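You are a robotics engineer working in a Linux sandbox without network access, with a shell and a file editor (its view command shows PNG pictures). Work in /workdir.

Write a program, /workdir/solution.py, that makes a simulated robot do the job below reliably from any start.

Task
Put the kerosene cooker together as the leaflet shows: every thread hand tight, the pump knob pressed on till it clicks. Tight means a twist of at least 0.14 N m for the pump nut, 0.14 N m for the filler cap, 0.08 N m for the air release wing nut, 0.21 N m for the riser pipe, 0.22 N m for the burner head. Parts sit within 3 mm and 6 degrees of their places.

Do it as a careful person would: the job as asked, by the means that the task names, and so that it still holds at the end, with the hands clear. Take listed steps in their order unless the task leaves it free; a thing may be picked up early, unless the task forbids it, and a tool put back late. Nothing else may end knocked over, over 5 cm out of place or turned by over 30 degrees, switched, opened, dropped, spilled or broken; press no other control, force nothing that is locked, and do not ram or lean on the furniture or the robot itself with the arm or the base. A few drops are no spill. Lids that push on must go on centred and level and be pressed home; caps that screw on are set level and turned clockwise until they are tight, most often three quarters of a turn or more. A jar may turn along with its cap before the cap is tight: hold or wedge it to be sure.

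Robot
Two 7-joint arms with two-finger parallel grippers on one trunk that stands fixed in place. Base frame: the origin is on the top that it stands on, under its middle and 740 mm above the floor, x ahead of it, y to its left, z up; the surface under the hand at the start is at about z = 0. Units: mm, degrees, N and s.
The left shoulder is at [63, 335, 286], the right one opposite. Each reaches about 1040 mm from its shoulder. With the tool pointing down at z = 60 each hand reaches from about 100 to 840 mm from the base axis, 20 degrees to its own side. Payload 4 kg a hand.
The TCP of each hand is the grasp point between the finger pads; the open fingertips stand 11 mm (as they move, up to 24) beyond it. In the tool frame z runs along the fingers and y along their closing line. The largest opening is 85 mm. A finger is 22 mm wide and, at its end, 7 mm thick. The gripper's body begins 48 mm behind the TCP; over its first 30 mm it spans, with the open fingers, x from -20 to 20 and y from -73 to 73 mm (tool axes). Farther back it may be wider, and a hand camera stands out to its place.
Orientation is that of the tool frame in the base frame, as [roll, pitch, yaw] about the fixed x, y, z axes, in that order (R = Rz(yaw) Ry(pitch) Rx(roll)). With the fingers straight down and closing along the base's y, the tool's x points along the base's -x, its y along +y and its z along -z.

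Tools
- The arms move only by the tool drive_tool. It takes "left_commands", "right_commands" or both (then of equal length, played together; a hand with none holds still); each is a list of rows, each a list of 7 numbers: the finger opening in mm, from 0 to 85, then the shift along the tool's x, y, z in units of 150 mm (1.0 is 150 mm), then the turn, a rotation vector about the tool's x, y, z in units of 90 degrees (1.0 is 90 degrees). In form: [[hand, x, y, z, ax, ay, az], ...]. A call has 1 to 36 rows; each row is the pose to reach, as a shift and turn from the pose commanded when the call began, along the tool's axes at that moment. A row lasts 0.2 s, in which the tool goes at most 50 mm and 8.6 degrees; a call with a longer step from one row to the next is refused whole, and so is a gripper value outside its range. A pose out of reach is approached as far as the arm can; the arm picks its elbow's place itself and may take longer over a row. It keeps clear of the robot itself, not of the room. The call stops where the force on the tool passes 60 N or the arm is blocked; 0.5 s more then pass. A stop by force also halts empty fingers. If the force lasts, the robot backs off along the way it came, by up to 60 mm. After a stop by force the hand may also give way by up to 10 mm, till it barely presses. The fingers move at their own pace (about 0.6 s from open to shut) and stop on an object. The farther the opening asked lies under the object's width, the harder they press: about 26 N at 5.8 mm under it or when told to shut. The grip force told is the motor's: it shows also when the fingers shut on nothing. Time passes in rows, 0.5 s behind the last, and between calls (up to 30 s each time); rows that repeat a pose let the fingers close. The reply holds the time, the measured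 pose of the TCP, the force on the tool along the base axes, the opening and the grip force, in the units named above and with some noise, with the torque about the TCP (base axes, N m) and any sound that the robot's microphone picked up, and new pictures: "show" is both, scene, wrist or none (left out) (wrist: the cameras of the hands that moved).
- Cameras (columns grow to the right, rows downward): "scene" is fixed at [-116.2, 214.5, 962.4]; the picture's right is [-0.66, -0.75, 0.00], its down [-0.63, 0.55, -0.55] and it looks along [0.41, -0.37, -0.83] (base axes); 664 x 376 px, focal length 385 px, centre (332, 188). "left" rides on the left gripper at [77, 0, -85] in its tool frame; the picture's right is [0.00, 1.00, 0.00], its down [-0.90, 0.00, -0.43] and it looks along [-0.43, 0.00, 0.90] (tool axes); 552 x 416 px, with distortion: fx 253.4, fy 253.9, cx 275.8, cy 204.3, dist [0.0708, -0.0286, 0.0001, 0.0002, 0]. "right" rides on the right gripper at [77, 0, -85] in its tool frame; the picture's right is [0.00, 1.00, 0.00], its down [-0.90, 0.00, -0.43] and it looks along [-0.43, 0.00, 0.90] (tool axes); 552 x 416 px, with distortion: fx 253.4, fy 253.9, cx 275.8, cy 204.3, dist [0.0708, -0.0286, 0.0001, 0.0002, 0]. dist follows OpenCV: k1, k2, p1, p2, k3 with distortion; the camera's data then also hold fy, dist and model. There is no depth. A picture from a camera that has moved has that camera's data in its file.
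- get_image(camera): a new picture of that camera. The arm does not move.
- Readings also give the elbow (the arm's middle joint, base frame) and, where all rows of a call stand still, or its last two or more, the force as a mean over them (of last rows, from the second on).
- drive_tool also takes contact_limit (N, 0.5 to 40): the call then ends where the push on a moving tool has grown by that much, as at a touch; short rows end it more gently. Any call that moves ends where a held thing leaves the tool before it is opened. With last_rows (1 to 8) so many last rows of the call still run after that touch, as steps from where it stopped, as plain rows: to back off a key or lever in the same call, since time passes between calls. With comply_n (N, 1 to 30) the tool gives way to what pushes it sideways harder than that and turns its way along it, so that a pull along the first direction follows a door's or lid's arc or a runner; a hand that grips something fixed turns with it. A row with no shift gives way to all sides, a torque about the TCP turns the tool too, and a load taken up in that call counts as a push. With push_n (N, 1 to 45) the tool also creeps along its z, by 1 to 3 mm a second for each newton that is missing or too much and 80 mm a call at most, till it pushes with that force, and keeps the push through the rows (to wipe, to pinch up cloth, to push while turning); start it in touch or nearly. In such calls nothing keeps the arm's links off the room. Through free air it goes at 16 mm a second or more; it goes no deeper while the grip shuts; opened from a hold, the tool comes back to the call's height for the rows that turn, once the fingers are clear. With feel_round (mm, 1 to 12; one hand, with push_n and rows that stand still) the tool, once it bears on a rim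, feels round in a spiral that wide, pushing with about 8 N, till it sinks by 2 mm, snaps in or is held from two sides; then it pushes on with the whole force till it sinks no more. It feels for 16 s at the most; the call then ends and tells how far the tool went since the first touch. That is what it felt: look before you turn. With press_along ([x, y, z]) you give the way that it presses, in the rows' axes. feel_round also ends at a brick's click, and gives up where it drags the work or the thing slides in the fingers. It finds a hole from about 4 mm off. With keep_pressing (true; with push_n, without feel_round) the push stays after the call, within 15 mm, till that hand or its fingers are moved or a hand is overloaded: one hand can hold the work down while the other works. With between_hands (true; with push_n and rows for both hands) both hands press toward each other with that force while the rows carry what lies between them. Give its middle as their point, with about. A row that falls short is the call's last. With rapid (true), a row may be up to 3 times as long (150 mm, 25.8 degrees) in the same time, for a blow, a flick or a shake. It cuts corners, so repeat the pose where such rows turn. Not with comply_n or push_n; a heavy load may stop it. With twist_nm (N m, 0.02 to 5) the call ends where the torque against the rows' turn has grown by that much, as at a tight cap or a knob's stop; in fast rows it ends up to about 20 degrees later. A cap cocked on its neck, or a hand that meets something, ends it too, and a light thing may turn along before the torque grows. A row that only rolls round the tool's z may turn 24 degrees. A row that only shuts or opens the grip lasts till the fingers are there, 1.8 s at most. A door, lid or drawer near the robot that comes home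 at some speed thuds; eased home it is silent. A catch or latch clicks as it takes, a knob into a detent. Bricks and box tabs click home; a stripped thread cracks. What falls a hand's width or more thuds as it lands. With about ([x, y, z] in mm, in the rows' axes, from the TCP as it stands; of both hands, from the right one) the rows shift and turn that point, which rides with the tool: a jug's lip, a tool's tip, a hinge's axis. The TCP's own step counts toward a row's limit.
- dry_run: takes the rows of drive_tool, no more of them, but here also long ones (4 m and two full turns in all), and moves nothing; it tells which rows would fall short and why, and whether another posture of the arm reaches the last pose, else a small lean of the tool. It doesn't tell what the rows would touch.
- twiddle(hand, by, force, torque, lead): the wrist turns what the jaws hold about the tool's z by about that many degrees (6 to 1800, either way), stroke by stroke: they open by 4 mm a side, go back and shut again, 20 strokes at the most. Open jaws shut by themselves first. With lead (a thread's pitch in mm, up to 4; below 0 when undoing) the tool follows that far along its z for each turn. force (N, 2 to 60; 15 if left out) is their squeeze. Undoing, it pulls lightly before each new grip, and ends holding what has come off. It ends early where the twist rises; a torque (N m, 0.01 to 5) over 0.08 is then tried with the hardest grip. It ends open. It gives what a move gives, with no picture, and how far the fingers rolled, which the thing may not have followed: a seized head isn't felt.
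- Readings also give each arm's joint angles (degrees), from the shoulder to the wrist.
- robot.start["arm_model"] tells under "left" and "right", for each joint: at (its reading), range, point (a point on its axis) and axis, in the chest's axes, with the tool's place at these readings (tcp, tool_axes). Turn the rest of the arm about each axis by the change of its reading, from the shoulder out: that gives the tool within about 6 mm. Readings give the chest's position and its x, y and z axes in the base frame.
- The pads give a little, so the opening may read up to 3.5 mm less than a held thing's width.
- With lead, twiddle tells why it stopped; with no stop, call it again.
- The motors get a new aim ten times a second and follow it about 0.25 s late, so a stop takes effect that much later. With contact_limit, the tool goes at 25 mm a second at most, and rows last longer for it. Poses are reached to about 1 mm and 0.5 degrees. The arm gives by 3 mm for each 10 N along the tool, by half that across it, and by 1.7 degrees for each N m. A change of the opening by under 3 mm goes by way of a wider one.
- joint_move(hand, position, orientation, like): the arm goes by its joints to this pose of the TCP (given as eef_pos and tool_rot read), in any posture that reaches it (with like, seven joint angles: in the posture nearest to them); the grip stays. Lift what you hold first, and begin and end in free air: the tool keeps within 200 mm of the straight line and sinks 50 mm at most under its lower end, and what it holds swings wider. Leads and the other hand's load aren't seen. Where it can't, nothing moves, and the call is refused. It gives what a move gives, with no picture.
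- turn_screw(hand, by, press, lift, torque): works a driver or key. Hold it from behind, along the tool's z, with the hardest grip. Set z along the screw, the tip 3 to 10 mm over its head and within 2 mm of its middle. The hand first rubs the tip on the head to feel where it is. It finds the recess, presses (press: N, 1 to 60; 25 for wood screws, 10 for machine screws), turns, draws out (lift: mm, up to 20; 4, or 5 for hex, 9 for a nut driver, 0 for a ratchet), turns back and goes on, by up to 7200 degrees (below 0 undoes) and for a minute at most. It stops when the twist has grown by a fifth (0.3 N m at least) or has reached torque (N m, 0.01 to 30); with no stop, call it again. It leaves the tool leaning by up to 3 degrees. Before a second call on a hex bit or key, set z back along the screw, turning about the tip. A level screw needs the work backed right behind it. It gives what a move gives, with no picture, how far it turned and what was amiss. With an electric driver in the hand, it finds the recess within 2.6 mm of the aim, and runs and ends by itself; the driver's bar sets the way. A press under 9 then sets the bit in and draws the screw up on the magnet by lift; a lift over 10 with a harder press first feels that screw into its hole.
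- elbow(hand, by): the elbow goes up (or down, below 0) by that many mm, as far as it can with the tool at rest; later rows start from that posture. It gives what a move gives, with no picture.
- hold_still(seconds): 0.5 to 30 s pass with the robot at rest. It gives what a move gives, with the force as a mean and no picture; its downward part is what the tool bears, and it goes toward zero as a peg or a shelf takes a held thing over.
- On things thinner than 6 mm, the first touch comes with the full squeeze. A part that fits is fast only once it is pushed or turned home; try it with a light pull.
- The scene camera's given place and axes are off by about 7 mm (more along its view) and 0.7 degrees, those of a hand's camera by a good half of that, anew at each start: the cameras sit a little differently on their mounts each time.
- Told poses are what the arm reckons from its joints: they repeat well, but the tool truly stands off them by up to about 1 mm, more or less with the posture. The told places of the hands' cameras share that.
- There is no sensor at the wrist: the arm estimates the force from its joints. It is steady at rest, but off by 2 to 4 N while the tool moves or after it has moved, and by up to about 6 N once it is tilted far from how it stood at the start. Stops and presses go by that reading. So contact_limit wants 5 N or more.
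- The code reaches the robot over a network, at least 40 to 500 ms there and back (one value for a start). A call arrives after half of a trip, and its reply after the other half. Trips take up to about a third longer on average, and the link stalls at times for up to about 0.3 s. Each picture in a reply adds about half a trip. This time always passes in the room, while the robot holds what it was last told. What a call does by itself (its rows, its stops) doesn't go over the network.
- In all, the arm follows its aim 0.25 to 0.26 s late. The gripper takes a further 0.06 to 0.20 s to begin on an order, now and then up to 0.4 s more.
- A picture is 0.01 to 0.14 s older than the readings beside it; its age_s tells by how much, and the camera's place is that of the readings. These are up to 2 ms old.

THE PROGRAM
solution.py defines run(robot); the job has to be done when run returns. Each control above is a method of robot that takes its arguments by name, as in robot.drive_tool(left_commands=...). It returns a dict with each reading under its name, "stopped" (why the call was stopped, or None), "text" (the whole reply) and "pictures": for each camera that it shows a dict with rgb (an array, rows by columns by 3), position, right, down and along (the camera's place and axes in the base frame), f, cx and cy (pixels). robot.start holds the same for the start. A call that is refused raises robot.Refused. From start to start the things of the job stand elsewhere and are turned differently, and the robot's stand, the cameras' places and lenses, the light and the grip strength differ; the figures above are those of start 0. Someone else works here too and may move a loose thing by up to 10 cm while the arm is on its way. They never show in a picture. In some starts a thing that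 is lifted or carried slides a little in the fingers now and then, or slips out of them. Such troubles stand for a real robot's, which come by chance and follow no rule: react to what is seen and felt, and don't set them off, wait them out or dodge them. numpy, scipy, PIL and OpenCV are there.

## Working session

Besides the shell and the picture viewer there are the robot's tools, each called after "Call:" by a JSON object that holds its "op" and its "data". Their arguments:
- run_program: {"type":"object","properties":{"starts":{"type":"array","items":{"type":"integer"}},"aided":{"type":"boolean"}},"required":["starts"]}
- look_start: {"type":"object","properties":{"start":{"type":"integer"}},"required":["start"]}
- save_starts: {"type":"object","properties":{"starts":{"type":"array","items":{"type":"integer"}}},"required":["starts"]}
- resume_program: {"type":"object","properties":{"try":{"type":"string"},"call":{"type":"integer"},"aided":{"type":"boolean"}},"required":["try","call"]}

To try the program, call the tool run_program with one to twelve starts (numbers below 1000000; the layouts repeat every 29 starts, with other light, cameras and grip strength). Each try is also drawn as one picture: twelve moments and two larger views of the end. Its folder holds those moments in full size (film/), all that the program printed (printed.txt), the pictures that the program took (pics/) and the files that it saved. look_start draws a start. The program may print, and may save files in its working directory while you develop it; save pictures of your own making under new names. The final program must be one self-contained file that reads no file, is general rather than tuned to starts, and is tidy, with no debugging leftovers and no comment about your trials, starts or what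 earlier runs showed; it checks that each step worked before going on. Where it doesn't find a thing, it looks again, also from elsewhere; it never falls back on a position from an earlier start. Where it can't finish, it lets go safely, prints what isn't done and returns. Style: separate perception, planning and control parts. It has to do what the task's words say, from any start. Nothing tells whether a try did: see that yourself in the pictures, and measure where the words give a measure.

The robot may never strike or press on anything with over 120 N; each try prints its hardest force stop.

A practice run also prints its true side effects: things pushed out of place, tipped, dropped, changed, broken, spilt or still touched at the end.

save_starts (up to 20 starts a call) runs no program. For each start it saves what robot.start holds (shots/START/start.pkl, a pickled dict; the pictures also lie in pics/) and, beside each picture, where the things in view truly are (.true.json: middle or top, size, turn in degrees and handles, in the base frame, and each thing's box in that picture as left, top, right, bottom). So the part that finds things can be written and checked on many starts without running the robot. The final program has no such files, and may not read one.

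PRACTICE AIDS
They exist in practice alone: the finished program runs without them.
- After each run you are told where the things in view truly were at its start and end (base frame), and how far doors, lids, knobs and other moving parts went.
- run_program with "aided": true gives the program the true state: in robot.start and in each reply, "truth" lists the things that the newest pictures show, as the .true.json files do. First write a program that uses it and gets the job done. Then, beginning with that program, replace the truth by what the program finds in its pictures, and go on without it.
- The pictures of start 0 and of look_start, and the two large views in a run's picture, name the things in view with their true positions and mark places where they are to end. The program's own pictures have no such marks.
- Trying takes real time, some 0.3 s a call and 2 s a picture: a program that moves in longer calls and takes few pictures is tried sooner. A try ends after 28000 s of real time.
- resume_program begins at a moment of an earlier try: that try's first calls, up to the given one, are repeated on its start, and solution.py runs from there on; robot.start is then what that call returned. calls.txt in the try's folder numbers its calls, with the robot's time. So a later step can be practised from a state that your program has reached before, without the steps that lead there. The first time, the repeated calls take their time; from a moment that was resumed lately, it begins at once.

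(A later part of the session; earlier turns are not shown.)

View /workdir/tmp/a.png

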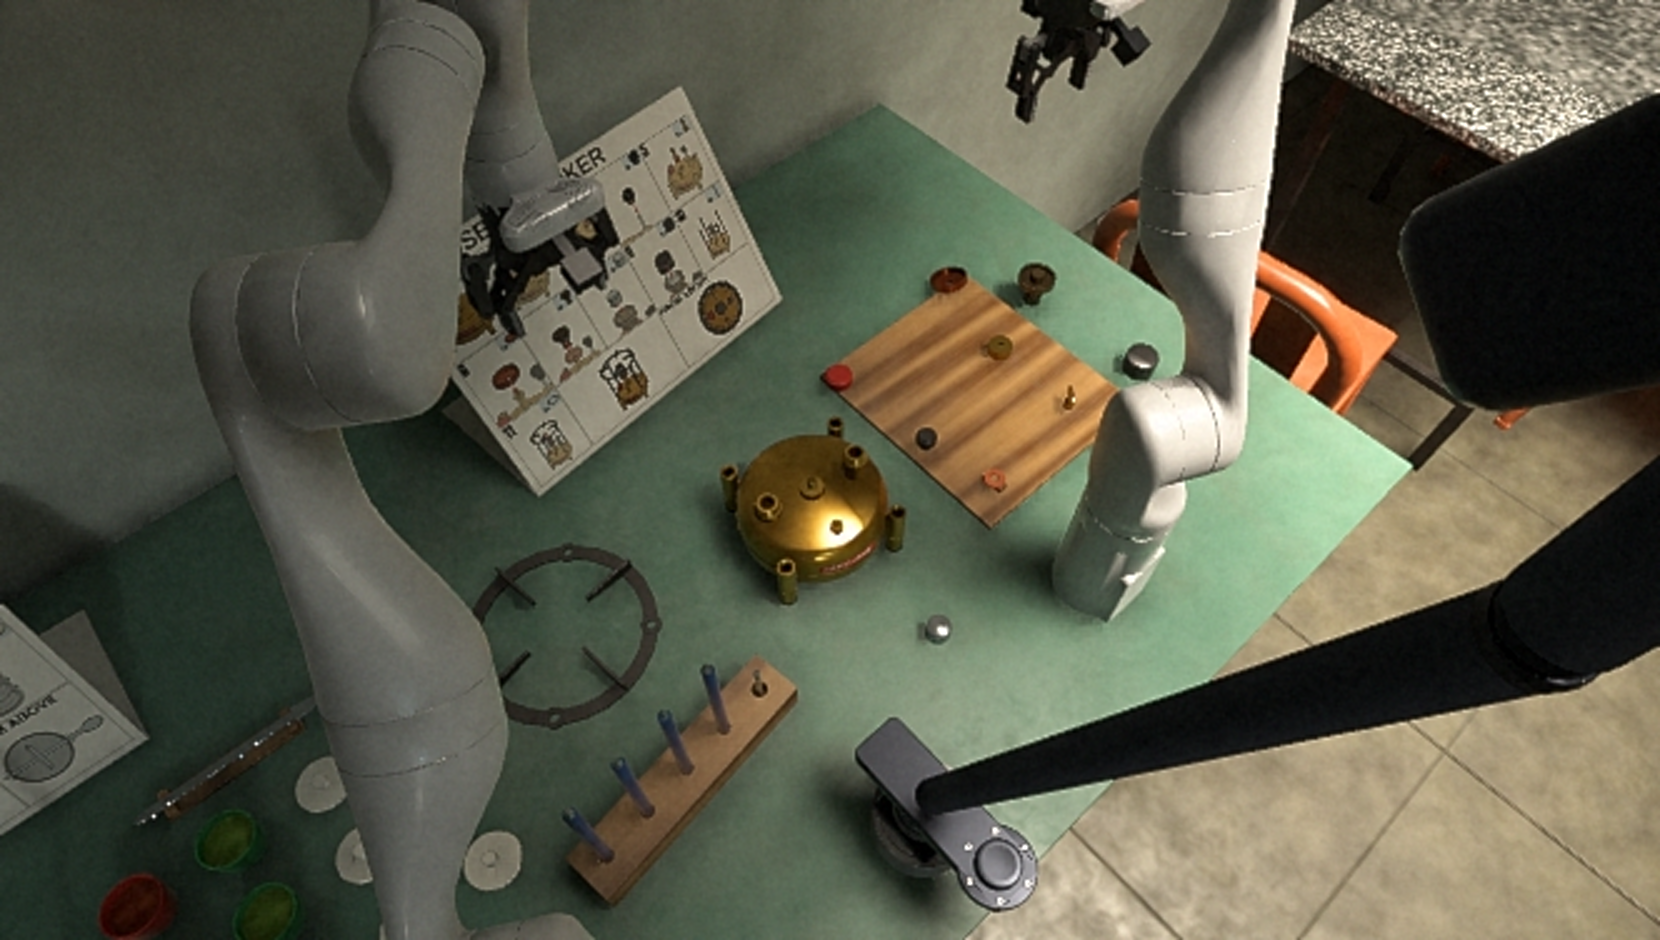

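View /workdir/tmp/b.png

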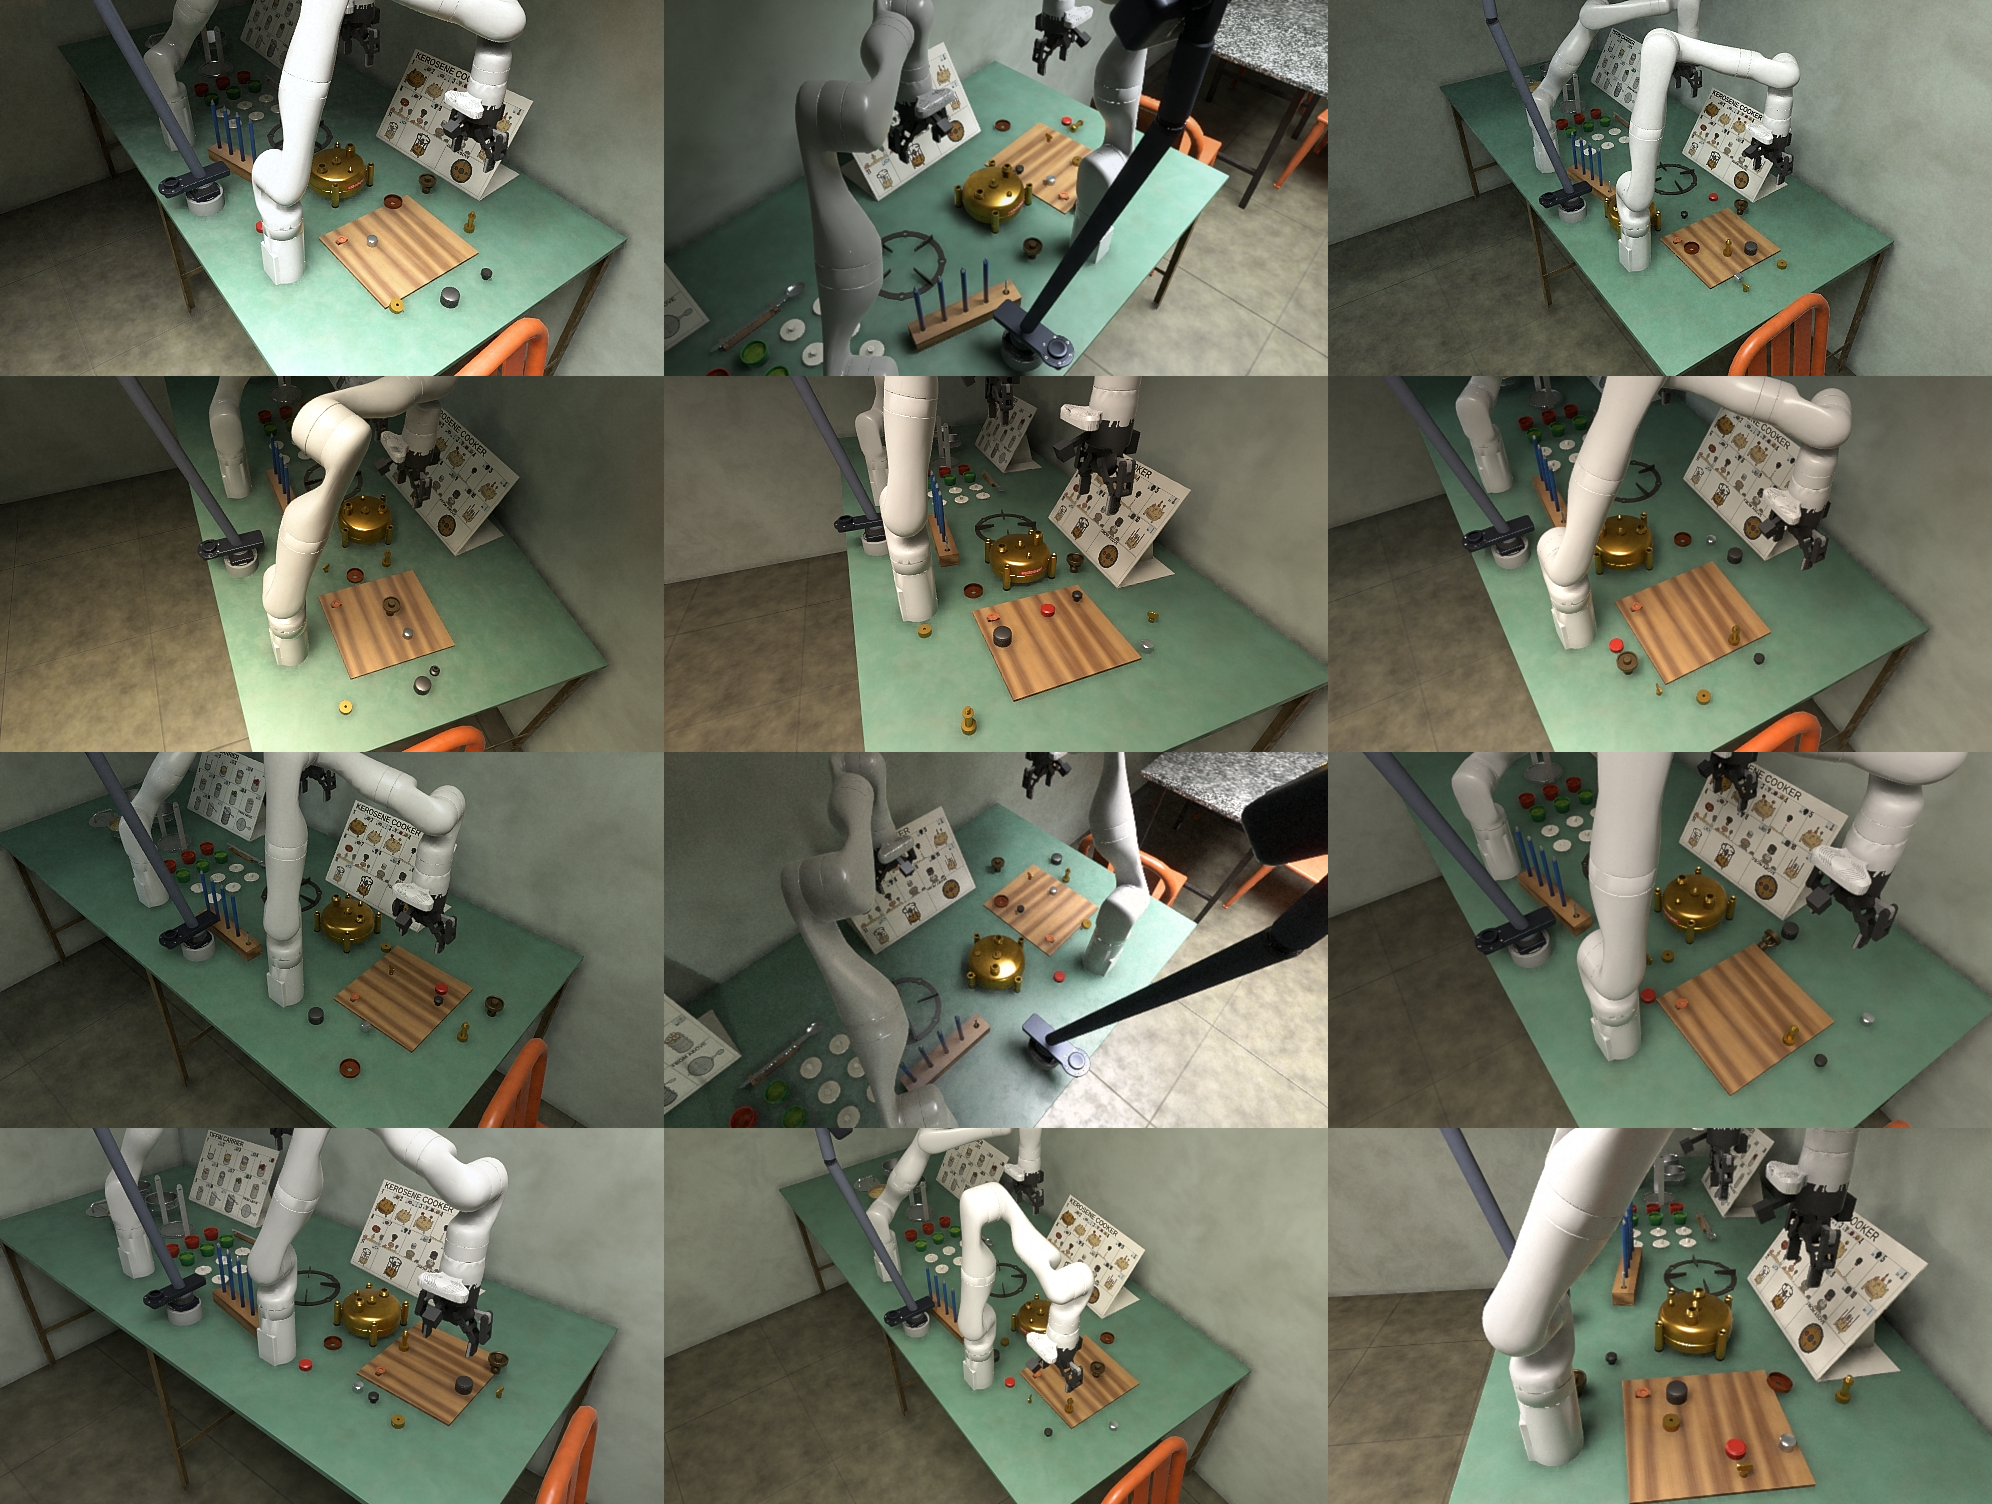

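View /workdir/tmp/c.png

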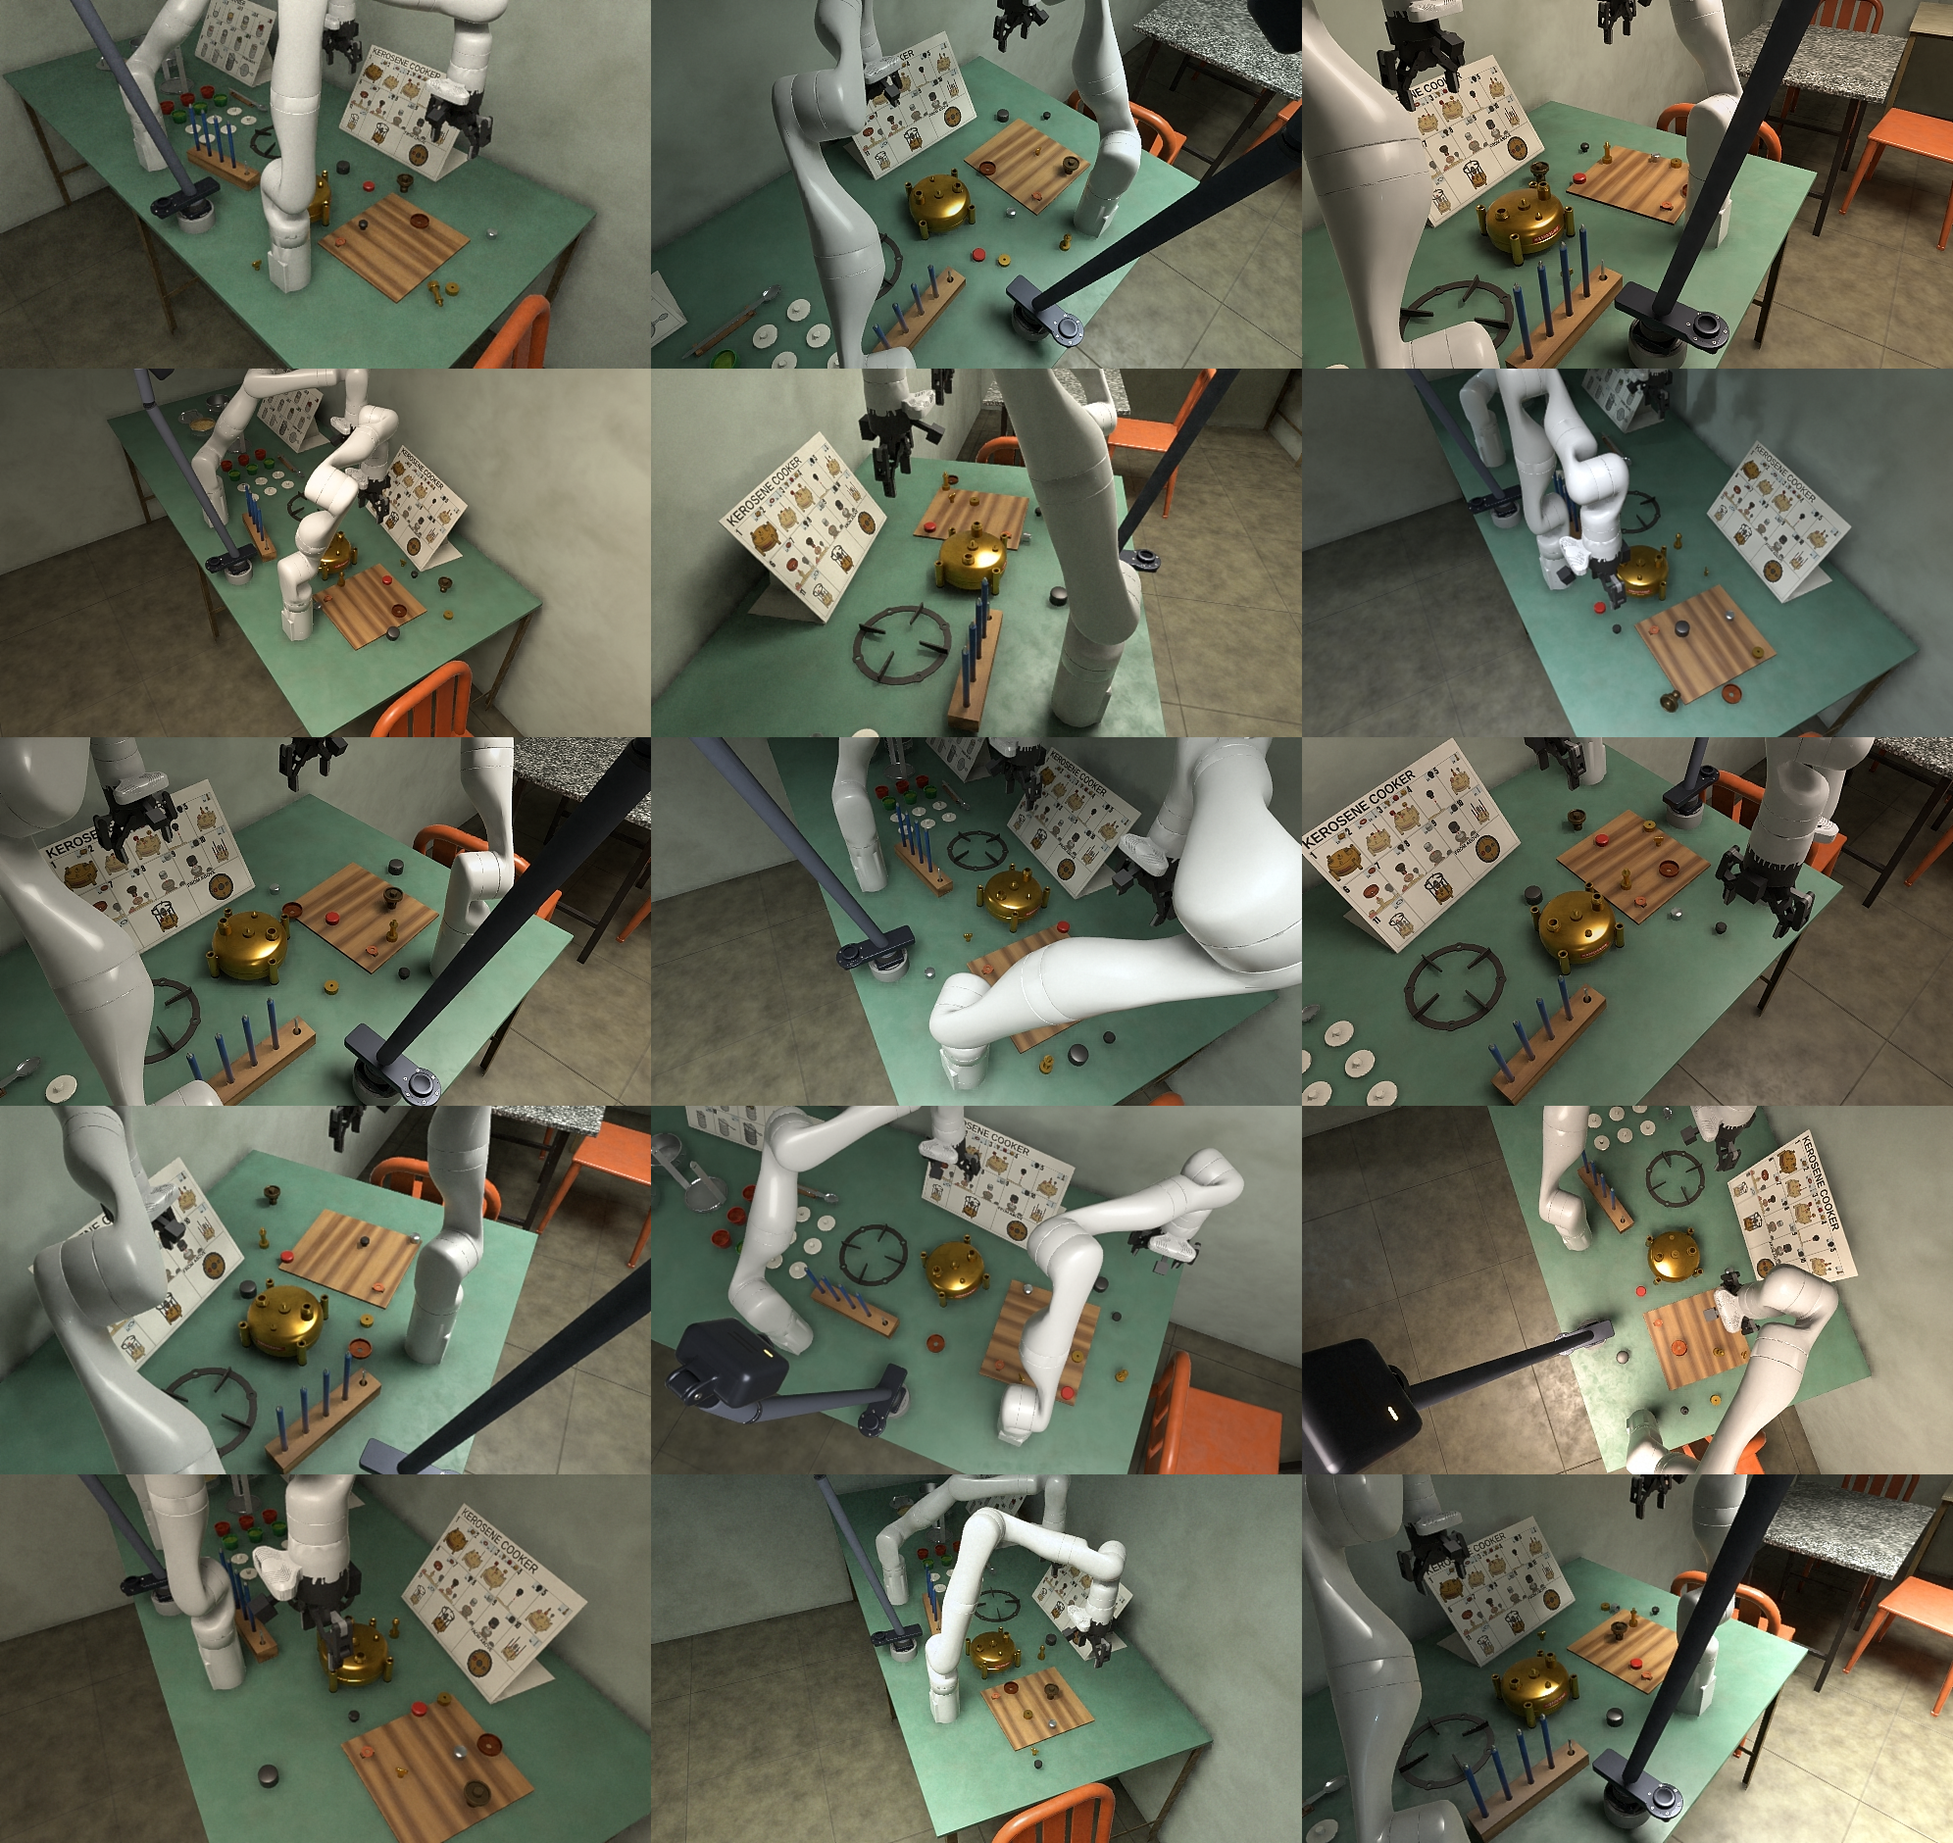

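```bash
cd /workdir && cat > tab.py <<'E'
import json,pickle,collections
import numpy as np
D=collections.defaultdict(list)
for i in range(29):
    th={}
    for c in ['scene','left','right']:
        for t in json.load(open(f'shots/{i}/pics/000_{c}.true.json'))['things']:
            th[(t['name'],tuple(t['centre']))]=t
    for (n,c),t in th.items(): D[n].append((i,t))
for n,l in D.items():
    print('==',n,len(l))
    if n=='cooker leg':
        l=l[::4]
    print(' | '.join(f"{i}:{int(t['centre'][0])},{int(t['centre'][1])},{int(t['centre'][2])} y{int(t['yaw'])}"+(f" T{t['tilt']}" if t['tilt'] else '') for i,t in l))
    print(set(tuple(t['size']) for i,t in l), set(k for i,t in l for k in t))
for i in range(29):
    s=pickle.load(open(f'shots/{i}/start.pkl','rb'))
    print(i,s['left_eef_pos'],s['left_tool_rot'][2],s['right_eef_pos'],s['right_tool_rot'][2],s['chest position'],[round(v) for v in s['arm_model']['right']['point'][0]],[round(v) for v in s['arm_model']['left']['point'][0]])
E
python3 tab.py
```

```text
== cooker tank 29
0:322,-141,57 y-102 | 1:348,-130,57 y8 | 2:343,-280,57 y-90 | 3:151,-162,57 y-11 | 4:404,20,57 y166 | 5:362,-261,57 y1 | 6:278,-135,57 y158 | 7:380,-275,57 y85 | 8:273,-93,57 y128 | 9:414,-119,57 y-87 | 10:327,-436,57 y176 | 11:369,-264,57 y-75 | 12:354,-50,57 y-109 | 13:243,-154,57 y48 | 14:390,-60,57 y66 | 15:399,-119,57 y-105 | 16:318,-112,57 y4 | 17:321,0,57 y-90 | 18:276,-455,57 y-32 | 19:419,-35,57 y36 | 20:398,37,57 y16 | 21:479,94,57 y166 | 22:363,-228,57 y-174 | 23:404,-16,57 y-44 | 24:338,153,57 y172 | 25:356,-442,57 y77 | 26:300,-151,57 y6 | 27:375,-93,57 y-96 | 28:388,-308,57 y-127
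{(170.0, 170.0, 113.0)} {'size', 'centre', 'tilt', 'box', 'foot_top_z', 'yaw', 'name'}
== pump plunger 17
0:196,39,46 y-82 | 2:112,-67,46 y-111 | 5:182,-149,46 y-94 | 6:167,23,46 y-93 | 9:137,14,46 y-80 | 12:199,119,46 y-99 | 13:202,40,46 y-80 | 14:202,78,46 y-83 | 15:154,-62,46 y-91 | 17:251,184,46 y-91 | 18:176,-259,46 y-90 | 19:176,47,46 y-94 | 21:587,243,46 y-174 | 22:140,-158,46 y-111 | 25:169,-303,46 y-86 | 27:161,-2,46 y-97 | 28:215,-197,46 y-65
{(15.0, 15.0, 80.0)} {'size', 'centre', 'tilt', 'box', 'foot_top_z', 'yaw', 'name'}
== fibre washer 28
0:219,-337,18 y-90 | 1:219,-337,18 y-90 | 2:210,-430,18 y-90 | 3:219,-337,18 y-90 | 4:219,-237,18 y-90 | 5:219,-437,18 y-90 | 6:219,-337,18 y-90 | 7:169,-487,18 y-90 | 8:219,-287,18 y-90 | 9:219,-337,18 y-90 | 10:169,-587,18 y-90 | 11:219,-437,18 y-90 | 12:219,-237,18 y-90 | 13:219,-337,18 y-90 | 14:219,-287,18 y-90 | 15:173,-364,18 y-86 | 16:207,-280,18 y-90 | 18:216,-642,18 y-90 | 19:219,-237,18 y-90 | 20:219,-137,18 y-90 | 21:313,131,18 y180 | 22:219,-437,18 y-90 | 23:196,-235,18 y-87 | 24:219,-37,18 y-90 | 25:258,-684,18 y-90 | 26:240,-332,18 y-86 | 27:196,-326,18 y-90 | 28:219,-537,18 y-90
{(25.0, 24.0, 3.0)} {'size', 'centre', 'tilt', 'box', 'foot_top_z', 'yaw', 'name'}
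== priming dish 28
0:482,-529,14 y-163 T21 | 1:421,-297,15 y-158 | 2:551,-555,7 y-53 | 3:235,-394,15 y-4 | 4:308,-156,7 y43 | 5:207,-316,7 y50 | 6:450,-178,7 y-26 | 7:-15,-627,7 y176 | 8:439,-290,15 y-55 | 10:182,-416,7 y145 | 11:532,-450,7 y-71 | 12:497,-234,11 y59 T12 | 13:431,-428,15 y87 | 14:395,-262,15 y-166 | 15:147,-456,15 y-2 | 16:381,-457,15 y-162 | 17:482,-436,7 y177 | 18:300,-898,7 y107 | 19:452,-197,15 y89 | 20:379,-308,15 y-29 | 21:186,109,15 y13 | 22:187,-254,7 y145 | 23:189,-46,7 y-91 | 24:257,-138,15 y-177 | 25:501,-787,15 y-177 | 26:305,-316,15 y110 | 27:185,-533,15 y17 | 28:174,-332,7 y128
{(52.0, 52.0, 13.0)} {'size', 'centre', 'tilt', 'box', 'foot_top_z', 'yaw', 'name'}
== inner burner cap 29
0:130,-153,11 y62 | 1:278,-386,19 y-179 | 2:274,-450,19 y-104 | 3:277,-581,13 y1 T90 | 4:370,-392,19 y36 | 5:509,-638,11 y-28 | 6:518,-223,11 y86 | 7:106,-575,13 y-98 T90 | 8:338,-450,19 y-34 | 9:543,-597,11 y136 | 10:88,-578,11 y-71 | 11:290,-730,11 y14 | 12:457,-385,19 y-51 | 13:534,-588,11 y106 | 14:236,-191,11 y133 | 15:306,-551,19 y-9 | 16:160,-293,16 y-92 T27 | 17:196,-153,13 y83 T90 | 18:430,-706,19 y-29 | 19:548,-223,11 y-39 | 20:82,-75,11 y-95 | 21:278,215,11 y93 | 22:199,-647,19 y39 | 23:436,-231,19 y10 | 24:508,48,11 y76 | 25:430,-775,19 y84 | 26:368,-513,19 y36 | 27:478,-529,14 y86 T90 | 28:482,-464,11 y-147
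{(27.0, 27.0, 21.0)} {'size', 'centre', 'tilt', 'box', 'foot_top_z', 'yaw', 'name'}
== outer burner cap 27
0:218,-611,15 y0 | 1:315,-624,15 y178 | 2:150,-428,18 y-116 T12 | 3:390,-509,23 y119 | 4:343,-538,15 y162 | 5:215,-509,23 y-155 | 6:542,-308,15 y-174 | 7:46,-454,15 y-142 | 8:430,-586,15 y-97 | 9:579,-313,15 y176 | 10:255,-777,23 y133 | 11:148,-284,15 y42 | 12:284,-249,23 y-19 | 13:456,-110,15 y-174 | 14:522,-475,15 y24 | 16:303,-522,19 y-36 T12 | 17:101,64,15 y42 | 18:286,-678,23 y41 | 19:373,-522,15 y64 | 20:290,-424,15 y-101 | 21:481,-68,15 y6 | 22:504,-287,15 y112 | 23:532,-424,15 y41 | 24:70,-104,15 y-130 | 25:49,-640,15 y34 | 26:548,-141,15 y18 | 27:168,-157,15 y154
{(42.0, 42.0, 29.0)} {'size', 'centre', 'tilt', 'box', 'foot_top_z', 'yaw', 'name'}
== cooker leg 116
0:166,245,106 y-82 | 1:129,178,106 y-74 | 2:186,127,106 y-111 | 3:120,203,106 y-80 | 4:195,326,106 y-89 | 5:197,59,106 y-94 | 6:180,230,106 y-93 | 7:110,84,106 y-93 | 8:187,297,106 y-93 | 9:100,219,106 y-80 | 10:125,-33,106 y-99 | 11:104,67,106 y-86 | 12:232,324,106 y-99 | 13:165,245,106 y-80 | 14:178,285,106 y-83 | 15:157,146,106 y-91 | 16:167,237,106 y-99 | 17:256,392,106 y-91 | 18:177,-51,106 y-90 | 19:192,254,106 y-94 | 20:199,404,106 y-80 | 21:794,264,106 y-174 | 22:214,36,106 y-111 | 23:201,311,106 y-95 | 24:163,526,106 y-74 | 25:153,-95,106 y-86 | 26:176,247,106 y-97 | 27:185,205,106 y-97 | 28:126,-10,106 y-65
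{(12.0, 12.0, 199.0)} {'size', 'centre', 'tilt', 'box', 'foot_top_z', 'yaw', 'name'}
== pan support 29
0:403,151,11 y-82 | 1:393,141,11 y-172 | 2:375,24,11 y91 | 3:417,-20,11 y169 | 4:385,268,11 y-93 | 5:412,-32,11 y76 | 6:435,141,11 y-171 | 7:397,-1,11 y95 | 8:371,190,11 y-110 | 9:344,164,11 y98 | 10:354,-164,11 y38 | 11:409,36,11 y-118 | 12:418,212,11 y92 | 13:422,149,11 y-70 | 14:408,204,11 y12 | 15:342,143,11 y23 | 16:431,192,11 y-87 | 17:425,253,11 y-8 | 18:390,-180,11 y-176 | 19:437,229,11 y-93 | 20:428,315,11 y103 | 21:751,-2,11 y-83 | 22:408,27,11 y-176 | 23:377,244,11 y92 | 24:448,421,11 y-82 | 25:406,-148,11 y18 | 26:429,140,11 y-101 | 27:412,150,11 y-100 | 28:405,-52,11 y-85
{(210.0, 210.0, 22.0)} {'size', 'centre', 'tilt', 'box', 'foot_top_z', 'yaw', 'name'}
== pump nut 29
0:353,-491,16 y174 | 1:201,-573,12 y38 T17 | 2:265,-570,16 y-24 | 3:433,-610,8 y153 | 4:141,-528,8 y131 | 5:56,-417,8 y136 | 6:238,-630,8 y-102 | 7:397,-420,8 y5 | 8:168,-418,12 y-91 T18 | 9:272,-204,8 y141 | 10:61,-716,8 y-179 | 11:220,-251,8 y158 | 12:264,-317,16 y-16 | 13:305,-625,8 y117 | 14:150,-67,8 y18 | 15:243,-556,16 y176 | 16:515,-557,8 y-100 | 17:375,-303,16 y131 | 18:429,-838,16 y-23 | 19:217,-97,8 y-79 | 20:441,-186,16 y-28 | 21:107,-33,16 y-16 | 22:205,-333,8 y-4 | 23:298,-427,16 y77 | 24:313,-337,8 y140 | 25:488,-644,16 y-28 | 26:311,-446,16 y-44 | 27:512,-518,8 y0 | 28:382,-522,16 y-58
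{(32.0, 32.0, 15.0)} {'size', 'centre', 'tilt', 'box', 'foot_top_z', 'yaw', 'name'}
== pump knob 29
0:311,-314,21 y160 | 1:435,-623,13 y108 | 2:367,-422,21 y-67 | 3:320,-240,13 y-47 | 4:393,-511,13 y-37 T180 | 5:444,-445,21 y-100 | 6:403,-612,13 y58 | 7:309,-669,21 y144 | 8:365,-307,21 y30 | 9:380,-609,13 y-164 | 10:81,-630,13 y-16 | 11:108,-633,13 y53 | 12:160,-125,13 y152 | 13:304,-337,21 y131 | 14:413,-582,13 y50 | 15:514,-499,13 y-133 | 16:535,-352,13 y-17 | 17:172,-287,13 y52 | 18:125,-587,13 y-84 | 19:124,-237,13 y-164 | 20:377,-426,13 y-27 | 21:239,316,13 y12 | 22:314,-569,21 y63 | 23:452,-495,13 y-175 | 24:205,-334,13 y-13 T180 | 25:277,-590,13 y-109 | 26:260,-634,13 y-152 | 27:363,-598,13 y145 | 28:206,-497,21 y172
{(26.0, 26.0, 25.0)} {'size', 'centre', 'tilt', 'box', 'foot_top_z', 'yaw', 'name'}
== filler cap 27
0:455,-302,17 y71 | 1:81,-174,9 y-109 | 2:409,-714,9 y10 | 3:476,-212,9 y-23 | 5:353,-461,17 y10 | 6:125,-413,9 y179 | 7:358,-648,17 y-178 | 8:113,-202,9 y167 | 9:170,-273,9 y-178 | 10:66,-422,9 y83 | 11:128,-407,9 y135 | 12:366,-386,17 y-109 | 13:450,-224,9 y-130 | 14:210,-32,9 y163 | 15:425,-351,17 y-88 | 16:433,-323,17 y81 | 17:475,-144,17 y119 | 18:116,-495,9 y-130 | 19:359,-248,17 y25 | 20:478,-112,17 y-4 | 21:235,-86,17 y12 | 22:474,-428,17 y-47 | 23:192,-432,17 y49 | 24:200,83,9 y151 | 25:420,-641,17 y-39 | 27:247,-345,17 y125 | 28:459,-569,17 y-142
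{(35.0, 35.0, 17.0)} {'size', 'centre', 'tilt', 'box', 'foot_top_z', 'yaw', 'name'}
== air release wing nut 26
0:235,-490,22 y-37 | 2:392,-593,22 y2 | 3:265,-622,14 y99 | 4:233,-107,14 y25 | 5:579,-569,14 y-46 | 6:157,-570,14 y89 | 7:316,-502,22 y66 | 8:441,-443,22 y-10 | 9:226,-191,14 y-92 | 10:296,-853,14 y-13 | 11:137,-503,14 y-151 | 12:368,-431,22 y179 | 13:13,-252,14 y-11 | 14:325,-422,22 y87 | 15:234,-51,14 y-124 | 16:537,-284,14 y-71 | 17:446,-298,22 y51 | 18:465,-538,14 y-111 | 20:221,-19,14 y-18 | 21:137,27,22 y-38 | 23:183,-303,22 y50 | 24:452,-228,22 y-124 | 25:294,-759,22 y-45 | 26:269,-587,14 y-50 | 27:549,-268,14 y-127 | 28:329,-773,14 y-174
{(26.0, 13.0, 28.0)} {'size', 'centre', 'tilt', 'box', 'foot_top_z', 'yaw', 'name'}
== burner head 18
0:390,-597,26 y-139 | 1:540,-303,26 y114 | 3:502,-333,26 y133 | 4:354,-310,34 y40 | 7:386,-794,26 y-64 | 8:559,-398,26 y38 | 9:504,-311,20 y-86 T70 | 10:368,-807,34 y-135 | 11:383,-551,34 y-58 | 15:519,-306,26 y-32 | 16:582,-459,26 y-126 | 19:285,-394,34 y49 | 20:467,-260,34 y-84 | 22:632,-622,26 y3 | 23:629,-360,26 y-43 | 24:510,-100,20 y102 T71 | 26:418,-398,34 y41 | 28:474,-776,26 y-160
{(50.0, 50.0, 52.0)} {'size', 'centre', 'tilt', 'box', 'foot_top_z', 'yaw', 'name'}
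== riser pipe 28
1:524,-484,32 y-114 | 2:369,-717,12 y-164 T94 | 3:319,-476,40 y172 | 4:416,-139,32 y147 | 5:83,-681,32 y131 | 6:382,-539,40 y100 | 7:258,-780,32 y129 | 8:344,-535,32 y-101 | 9:361,-537,40 y24 | 10:290,-577,40 y-147 | 11:216,-605,40 y-4 | 12:610,-281,32 y-32 | 13:262,-612,12 y-34 T94 | 14:64,-214,32 y47 | 15:417,-472,40 y90 | 16:287,-244,40 y-18 | 17:484,-373,40 y-149 | 18:450,-396,32 y-13 | 19:214,-306,40 y-149 | 20:213,-412,32 y-160 | 21:299,68,40 y65 | 22:559,-450,32 y26 | 23:290,-554,32 y12 | 24:373,-192,40 y116 | 25:504,-401,32 y-54 | 26:476,-205,32 y158 | 27:375,-495,40 y-66 | 28:136,-694,32 y-27
{(28.0, 27.0, 63.0)} {'size', 'centre', 'tilt', 'box', 'foot_top_z', 'yaw', 'name'}
== parts board 1
1:330,-425,8 y-90
{(270.0, 300.0, 16.0)} {'size', 'centre', 'tilt', 'box', 'foot_top_z', 'yaw', 'name'}
== cooker leaflet 3
4:695,40,133 y-82 | 17:712,30,133 y-89 | 26:704,-63,133 y-87
{(420.0, 193.0, 265.0)} {'size', 'centre', 'tilt', 'box', 'foot_top_z', 'yaw', 'name'}
0 [543.1, -13.7, 291.0] -179.9 [440.0, -614.6, 287.1] -180.0 [0.1, -0.0, 285.9] [60, -330, -128] [60, 330, -128]
1 [453.5, -74.6, 350.1] 180.0 [439.3, -508.8, 285.6] -179.9 [0.1, -0.0, 285.8] [60, -330, -128] [60, 330, -128]
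2 [368.8, -71.9, 332.5] 180.0 [354.0, -517.6, 341.9] -180.0 [0.1, 0.2, 285.9] [60, -330, -128] [60, 330, -128]
3 [457.8, -43.7, 383.4] -180.0 [379.7, -541.7, 344.4] 180.0 [0.3, -0.0, 285.7] [60, -330, -128] [60, 330, -128]
4 [446.2, 110.7, 316.2] 180.0 [417.2, -192.2, 346.2] 180.0 [-0.1, -0.1, 285.8] [60, -330, -128] [60, 330, -128]
5 [369.6, -70.2, 376.9] 180.0 [394.8, -526.0, 338.5] -179.9 [-0.0, -0.0, 285.9] [60, -330, -128] [60, 330, -128]
6 [460.4, -4.3, 383.3] -179.9 [476.5, -554.4, 297.2] 180.0 [0.1, -0.1, 285.9] [60, -330, -128] [60, 330, -128]
7 [454.6, -68.0, 384.0] 180.0 [168.3, -662.5, 333.3] 179.9 [0.0, -0.0, 285.7] [60, -330, -128] [60, 330, -128]
8 [543.6, 14.2, 282.1] 180.0 [509.4, -530.9, 301.4] -180.0 [0.1, 0.0, 285.8] [60, -330, -128] [60, 330, -128]
9 [539.5, -63.6, 284.4] 179.9 [388.8, -513.2, 349.8] -180.0 [0.0, -0.1, 285.7] [60, -330, -128] [60, 330, -128]
10 [459.8, -0.8, 383.7] -180.0 [64.9, -801.8, 286.3] -180.0 [0.1, 0.0, 286.0] [60, -330, -128] [60, 330, -128]
11 [456.2, -50.9, 383.3] 179.7 [66.7, -680.1, 375.0] 180.0 [0.0, -0.1, 285.7] [60, -330, -128] [60, 330, -128]
12 [434.5, 149.7, 281.2] 179.8 [488.4, -240.0, 282.0] 179.8 [0.1, -0.0, 285.9] [60, -330, -128] [60, 330, -128]
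13 [543.6, -4.7, 288.4] -180.0 [357.2, -528.0, 344.1] 179.9 [-0.1, -0.0, 285.7] [60, -330, -128] [60, 330, -128]
14 [542.7, -23.9, 307.8] -180.0 [482.5, -447.2, 332.1] -179.9 [0.0, 0.1, 285.8] [60, -330, -128] [60, 330, -128]
15 [459.8, -2.2, 367.0] -180.0 [447.1, -580.7, 331.6] 179.9 [0.1, 0.1, 285.8] [60, -330, -128] [60, 330, -128]
16 [456.6, -52.6, 370.6] 180.0 [335.6, -314.0, 371.0] -180.0 [-0.0, -0.0, 285.9] [60, -330, -128] [60, 330, -128]
17 [446.6, 107.9, 314.5] 179.9 [455.3, -296.9, 342.6] 179.9 [0.0, -0.2, 285.9] [60, -330, -128] [60, 330, -128]
18 [539.1, -70.2, 304.7] -180.0 [61.9, -676.6, 360.4] -180.0 [-0.0, 0.1, 285.7] [60, -330, -128] [60, 330, -128]
19 [537.0, 85.5, 323.8] 180.0 [465.8, -278.8, 349.3] -180.0 [0.1, -0.0, 285.9] [60, -330, -128] [60, 330, -128]
20 [442.9, 122.2, 307.1] -180.0 [452.9, -300.7, 306.6] 179.9 [-0.0, -0.1, 285.8] [60, -330, -128] [60, 330, -128]
21 [395.4, 441.9, 331.6] -179.9 [372.9, -48.7, 318.9] -180.0 [-0.0, 0.1, 285.8] [60, -330, -128] [60, 330, -128]
22 [538.4, -73.4, 291.6] -180.0 [372.3, -556.4, 325.1] -180.0 [0.0, 0.2, 285.7] [60, -330, -128] [60, 330, -128]
23 [542.1, 38.7, 314.1] 180.0 [487.3, -495.1, 331.3] -180.0 [-0.2, -0.0, 285.6] [60, -330, -128] [60, 330, -128]
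24 [441.1, 317.5, 380.9] -180.0 [374.2, -42.0, 314.4] 179.9 [0.0, 0.1, 285.8] [60, -330, -128] [60, 330, -128]
25 [451.4, -89.2, 312.4] -180.0 [168.6, -662.6, 377.3] -180.0 [0.0, 0.1, 285.7] [60, -330, -128] [60, 330, -128]
26 [539.3, -67.2, 309.9] 180.0 [431.1, -541.9, 350.9] -180.0 [-0.0, -0.0, 285.7] [60, -330, -128] [60, 330, -128]
27 [543.1, -19.2, 313.4] -180.0 [346.9, -522.1, 376.3] 180.0 [0.1, -0.0, 285.9] [60, -330, -128] [60, 330, -128]
28 [457.2, -48.5, 383.7] 180.0 [410.0, -512.3, 367.0] 180.0 [0.1, 0.1, 285.6] [60, -330, -128] [60, 330, -128]
```

Call:
{"op": "look_start", "data": {"start": 17}}

```text
time_s: 0.0
left_eef_pos: [446.6, 107.9, 314.5]
left_tool_rot: [180.0, 0.0, 179.9]
left_ft_force: [0.0, 0.0, 0.0]
left_wrist_torque: [0.0, 0.0, 0.0]
left_width: 85.3
left_gripper_force: 0.0
left_joint angles: [7.7, 22.3, -32.9, 81.0, 12.1, 80.2, 139.3]
left_elbow: [216.1, 315.0, 676.0]
right_eef_pos: [455.3, -296.9, 342.6]
right_tool_rot: [180.0, 0.1, 179.9]
right_ft_force: [0.0, 0.0, 0.0]
right_wrist_torque: [0.0, 0.0, 0.0]
right_width: 85.3
right_gripper_force: 0.1
right_joint angles: [-44.5, 31.6, -82.5, 85.1, 31.4, 90.2, 143.4]
right_elbow: [206.0, -488.9, 646.9]
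chest position: [0.0, -0.2, 285.9]
chest axes: [[1.0, -0.0002, 0.0], [0.0002, 1.0, 0.0], [0.0, 0.0, 1.0]]
pictures: runs/003_start17/pics/000_scene.png, runs/003_start17/pics/000_right.png, runs/003_start17/pics/000_left.png
```

```bash
cd /workdir && mkdir -p src && cat > src/base0.py <<'E'
import math, json, pickle
import numpy as np
import cv2
from scipy.spatial.transform import Rotation as Rot

def rpy(r): return Rot.from_euler('xyz', r, degrees=True).as_matrix()
def Rz(d): return Rot.from_euler('z', d, degrees=True).as_matrix()
def Ry(d): return Rot.from_euler('y', d, degrees=True).as_matrix()
def Rx(d): return Rot.from_euler('x', d, degrees=True).as_matrix()
DOWN = np.diag([-1., 1, -1])
CAM_P = np.array([77., 0, -85])
CAM_R = np.array([[0, 1, 0], [-0.9025, 0, -0.4307], [-0.4307, 0, 0.9025]]).T

class Bot:
    def __init__(s, robot):
        s.r = robot; s.last = robot.start; s.grip = {'left': 85., 'right': 85.}; s.n = 0
    def pose(s, h):
        return np.array(s.last[h + '_eef_pos'], float), rpy(s.last[h + '_tool_rot'])
    def call(s, name, **kw):
        out = getattr(s.r, name)(**kw)
        s.last = {**s.last, **out}
        return out
    def move(s, h, p, R=None, grip=None, step=45, turn=8, **kw):
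        out = None
        while True:
            p0, R0 = s.pose(h)
            if R is None: R = R0
            if grip is not None: s.grip[h] = grip
            d = R0.T @ (np.array(p, float) - p0); rv = Rot.from_matrix(R0.T @ R).as_rotvec(degrees=True)
            n = max(1, math.ceil(np.linalg.norm(d) / step), math.ceil(np.linalg.norm(rv) / turn))
            rows = [[s.grip[h], *(d * k / n / 150), *(rv * k / n / 90)] for k in range(1, min(n, 36) + 1)]
            out = s.call('drive_tool', **{h + '_commands': [[float(v) for v in r] for r in rows]}, **kw)
            if out['stopped']: print('stopped', out['stopped']); return out
            if n <= 36: return out
    def cam_to(s, h, eye, at, up):
        z = np.array(at, float) - eye; z /= np.linalg.norm(z)
        x = np.cross(z, up); x /= np.linalg.norm(x); y = np.cross(z, x)
        R = np.c_[x, y, z] @ CAM_R.T
        return np.array(eye) - R @ CAM_P, R
    def shot(s, cam):
        out = s.r.get_image(camera=cam)
        return out['pictures'][cam]
E
cat > e1.py <<'E'
def run(robot):
    b = Bot(robot)
    print([m for m in dir(robot) if not m.startswith('_')])
    # leaflet at (712,30,133), face leaning
    n = np.array([-0.85, 0, 0.52]); up = np.array([0.52, 0, 0.85])
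    c = np.array([672., 30, 133])
    o = b.move('right', [300, -450, 350]); print(o['text'])
    for d, dy, du in [(330,0,0),(200,110,60),(200,0,60),(200,-110,60),(200,-110,-30),(200,0,-30),(200,110,-30)]:
        at = c + [0, dy, 0] + up * du
        eye = at + n * d + [0,0,40]
        p, R = b.cam_to('left', eye, at, [0,0,-1])
        print(p)
        o = b.move('left', p, R); print(o['text'])
        b.shot('left')
    print({k:v for k,v in o.items() if k not in('pictures','text')})
E
cat src/base0.py e1.py > solution.py
```

```text
(no output)
```

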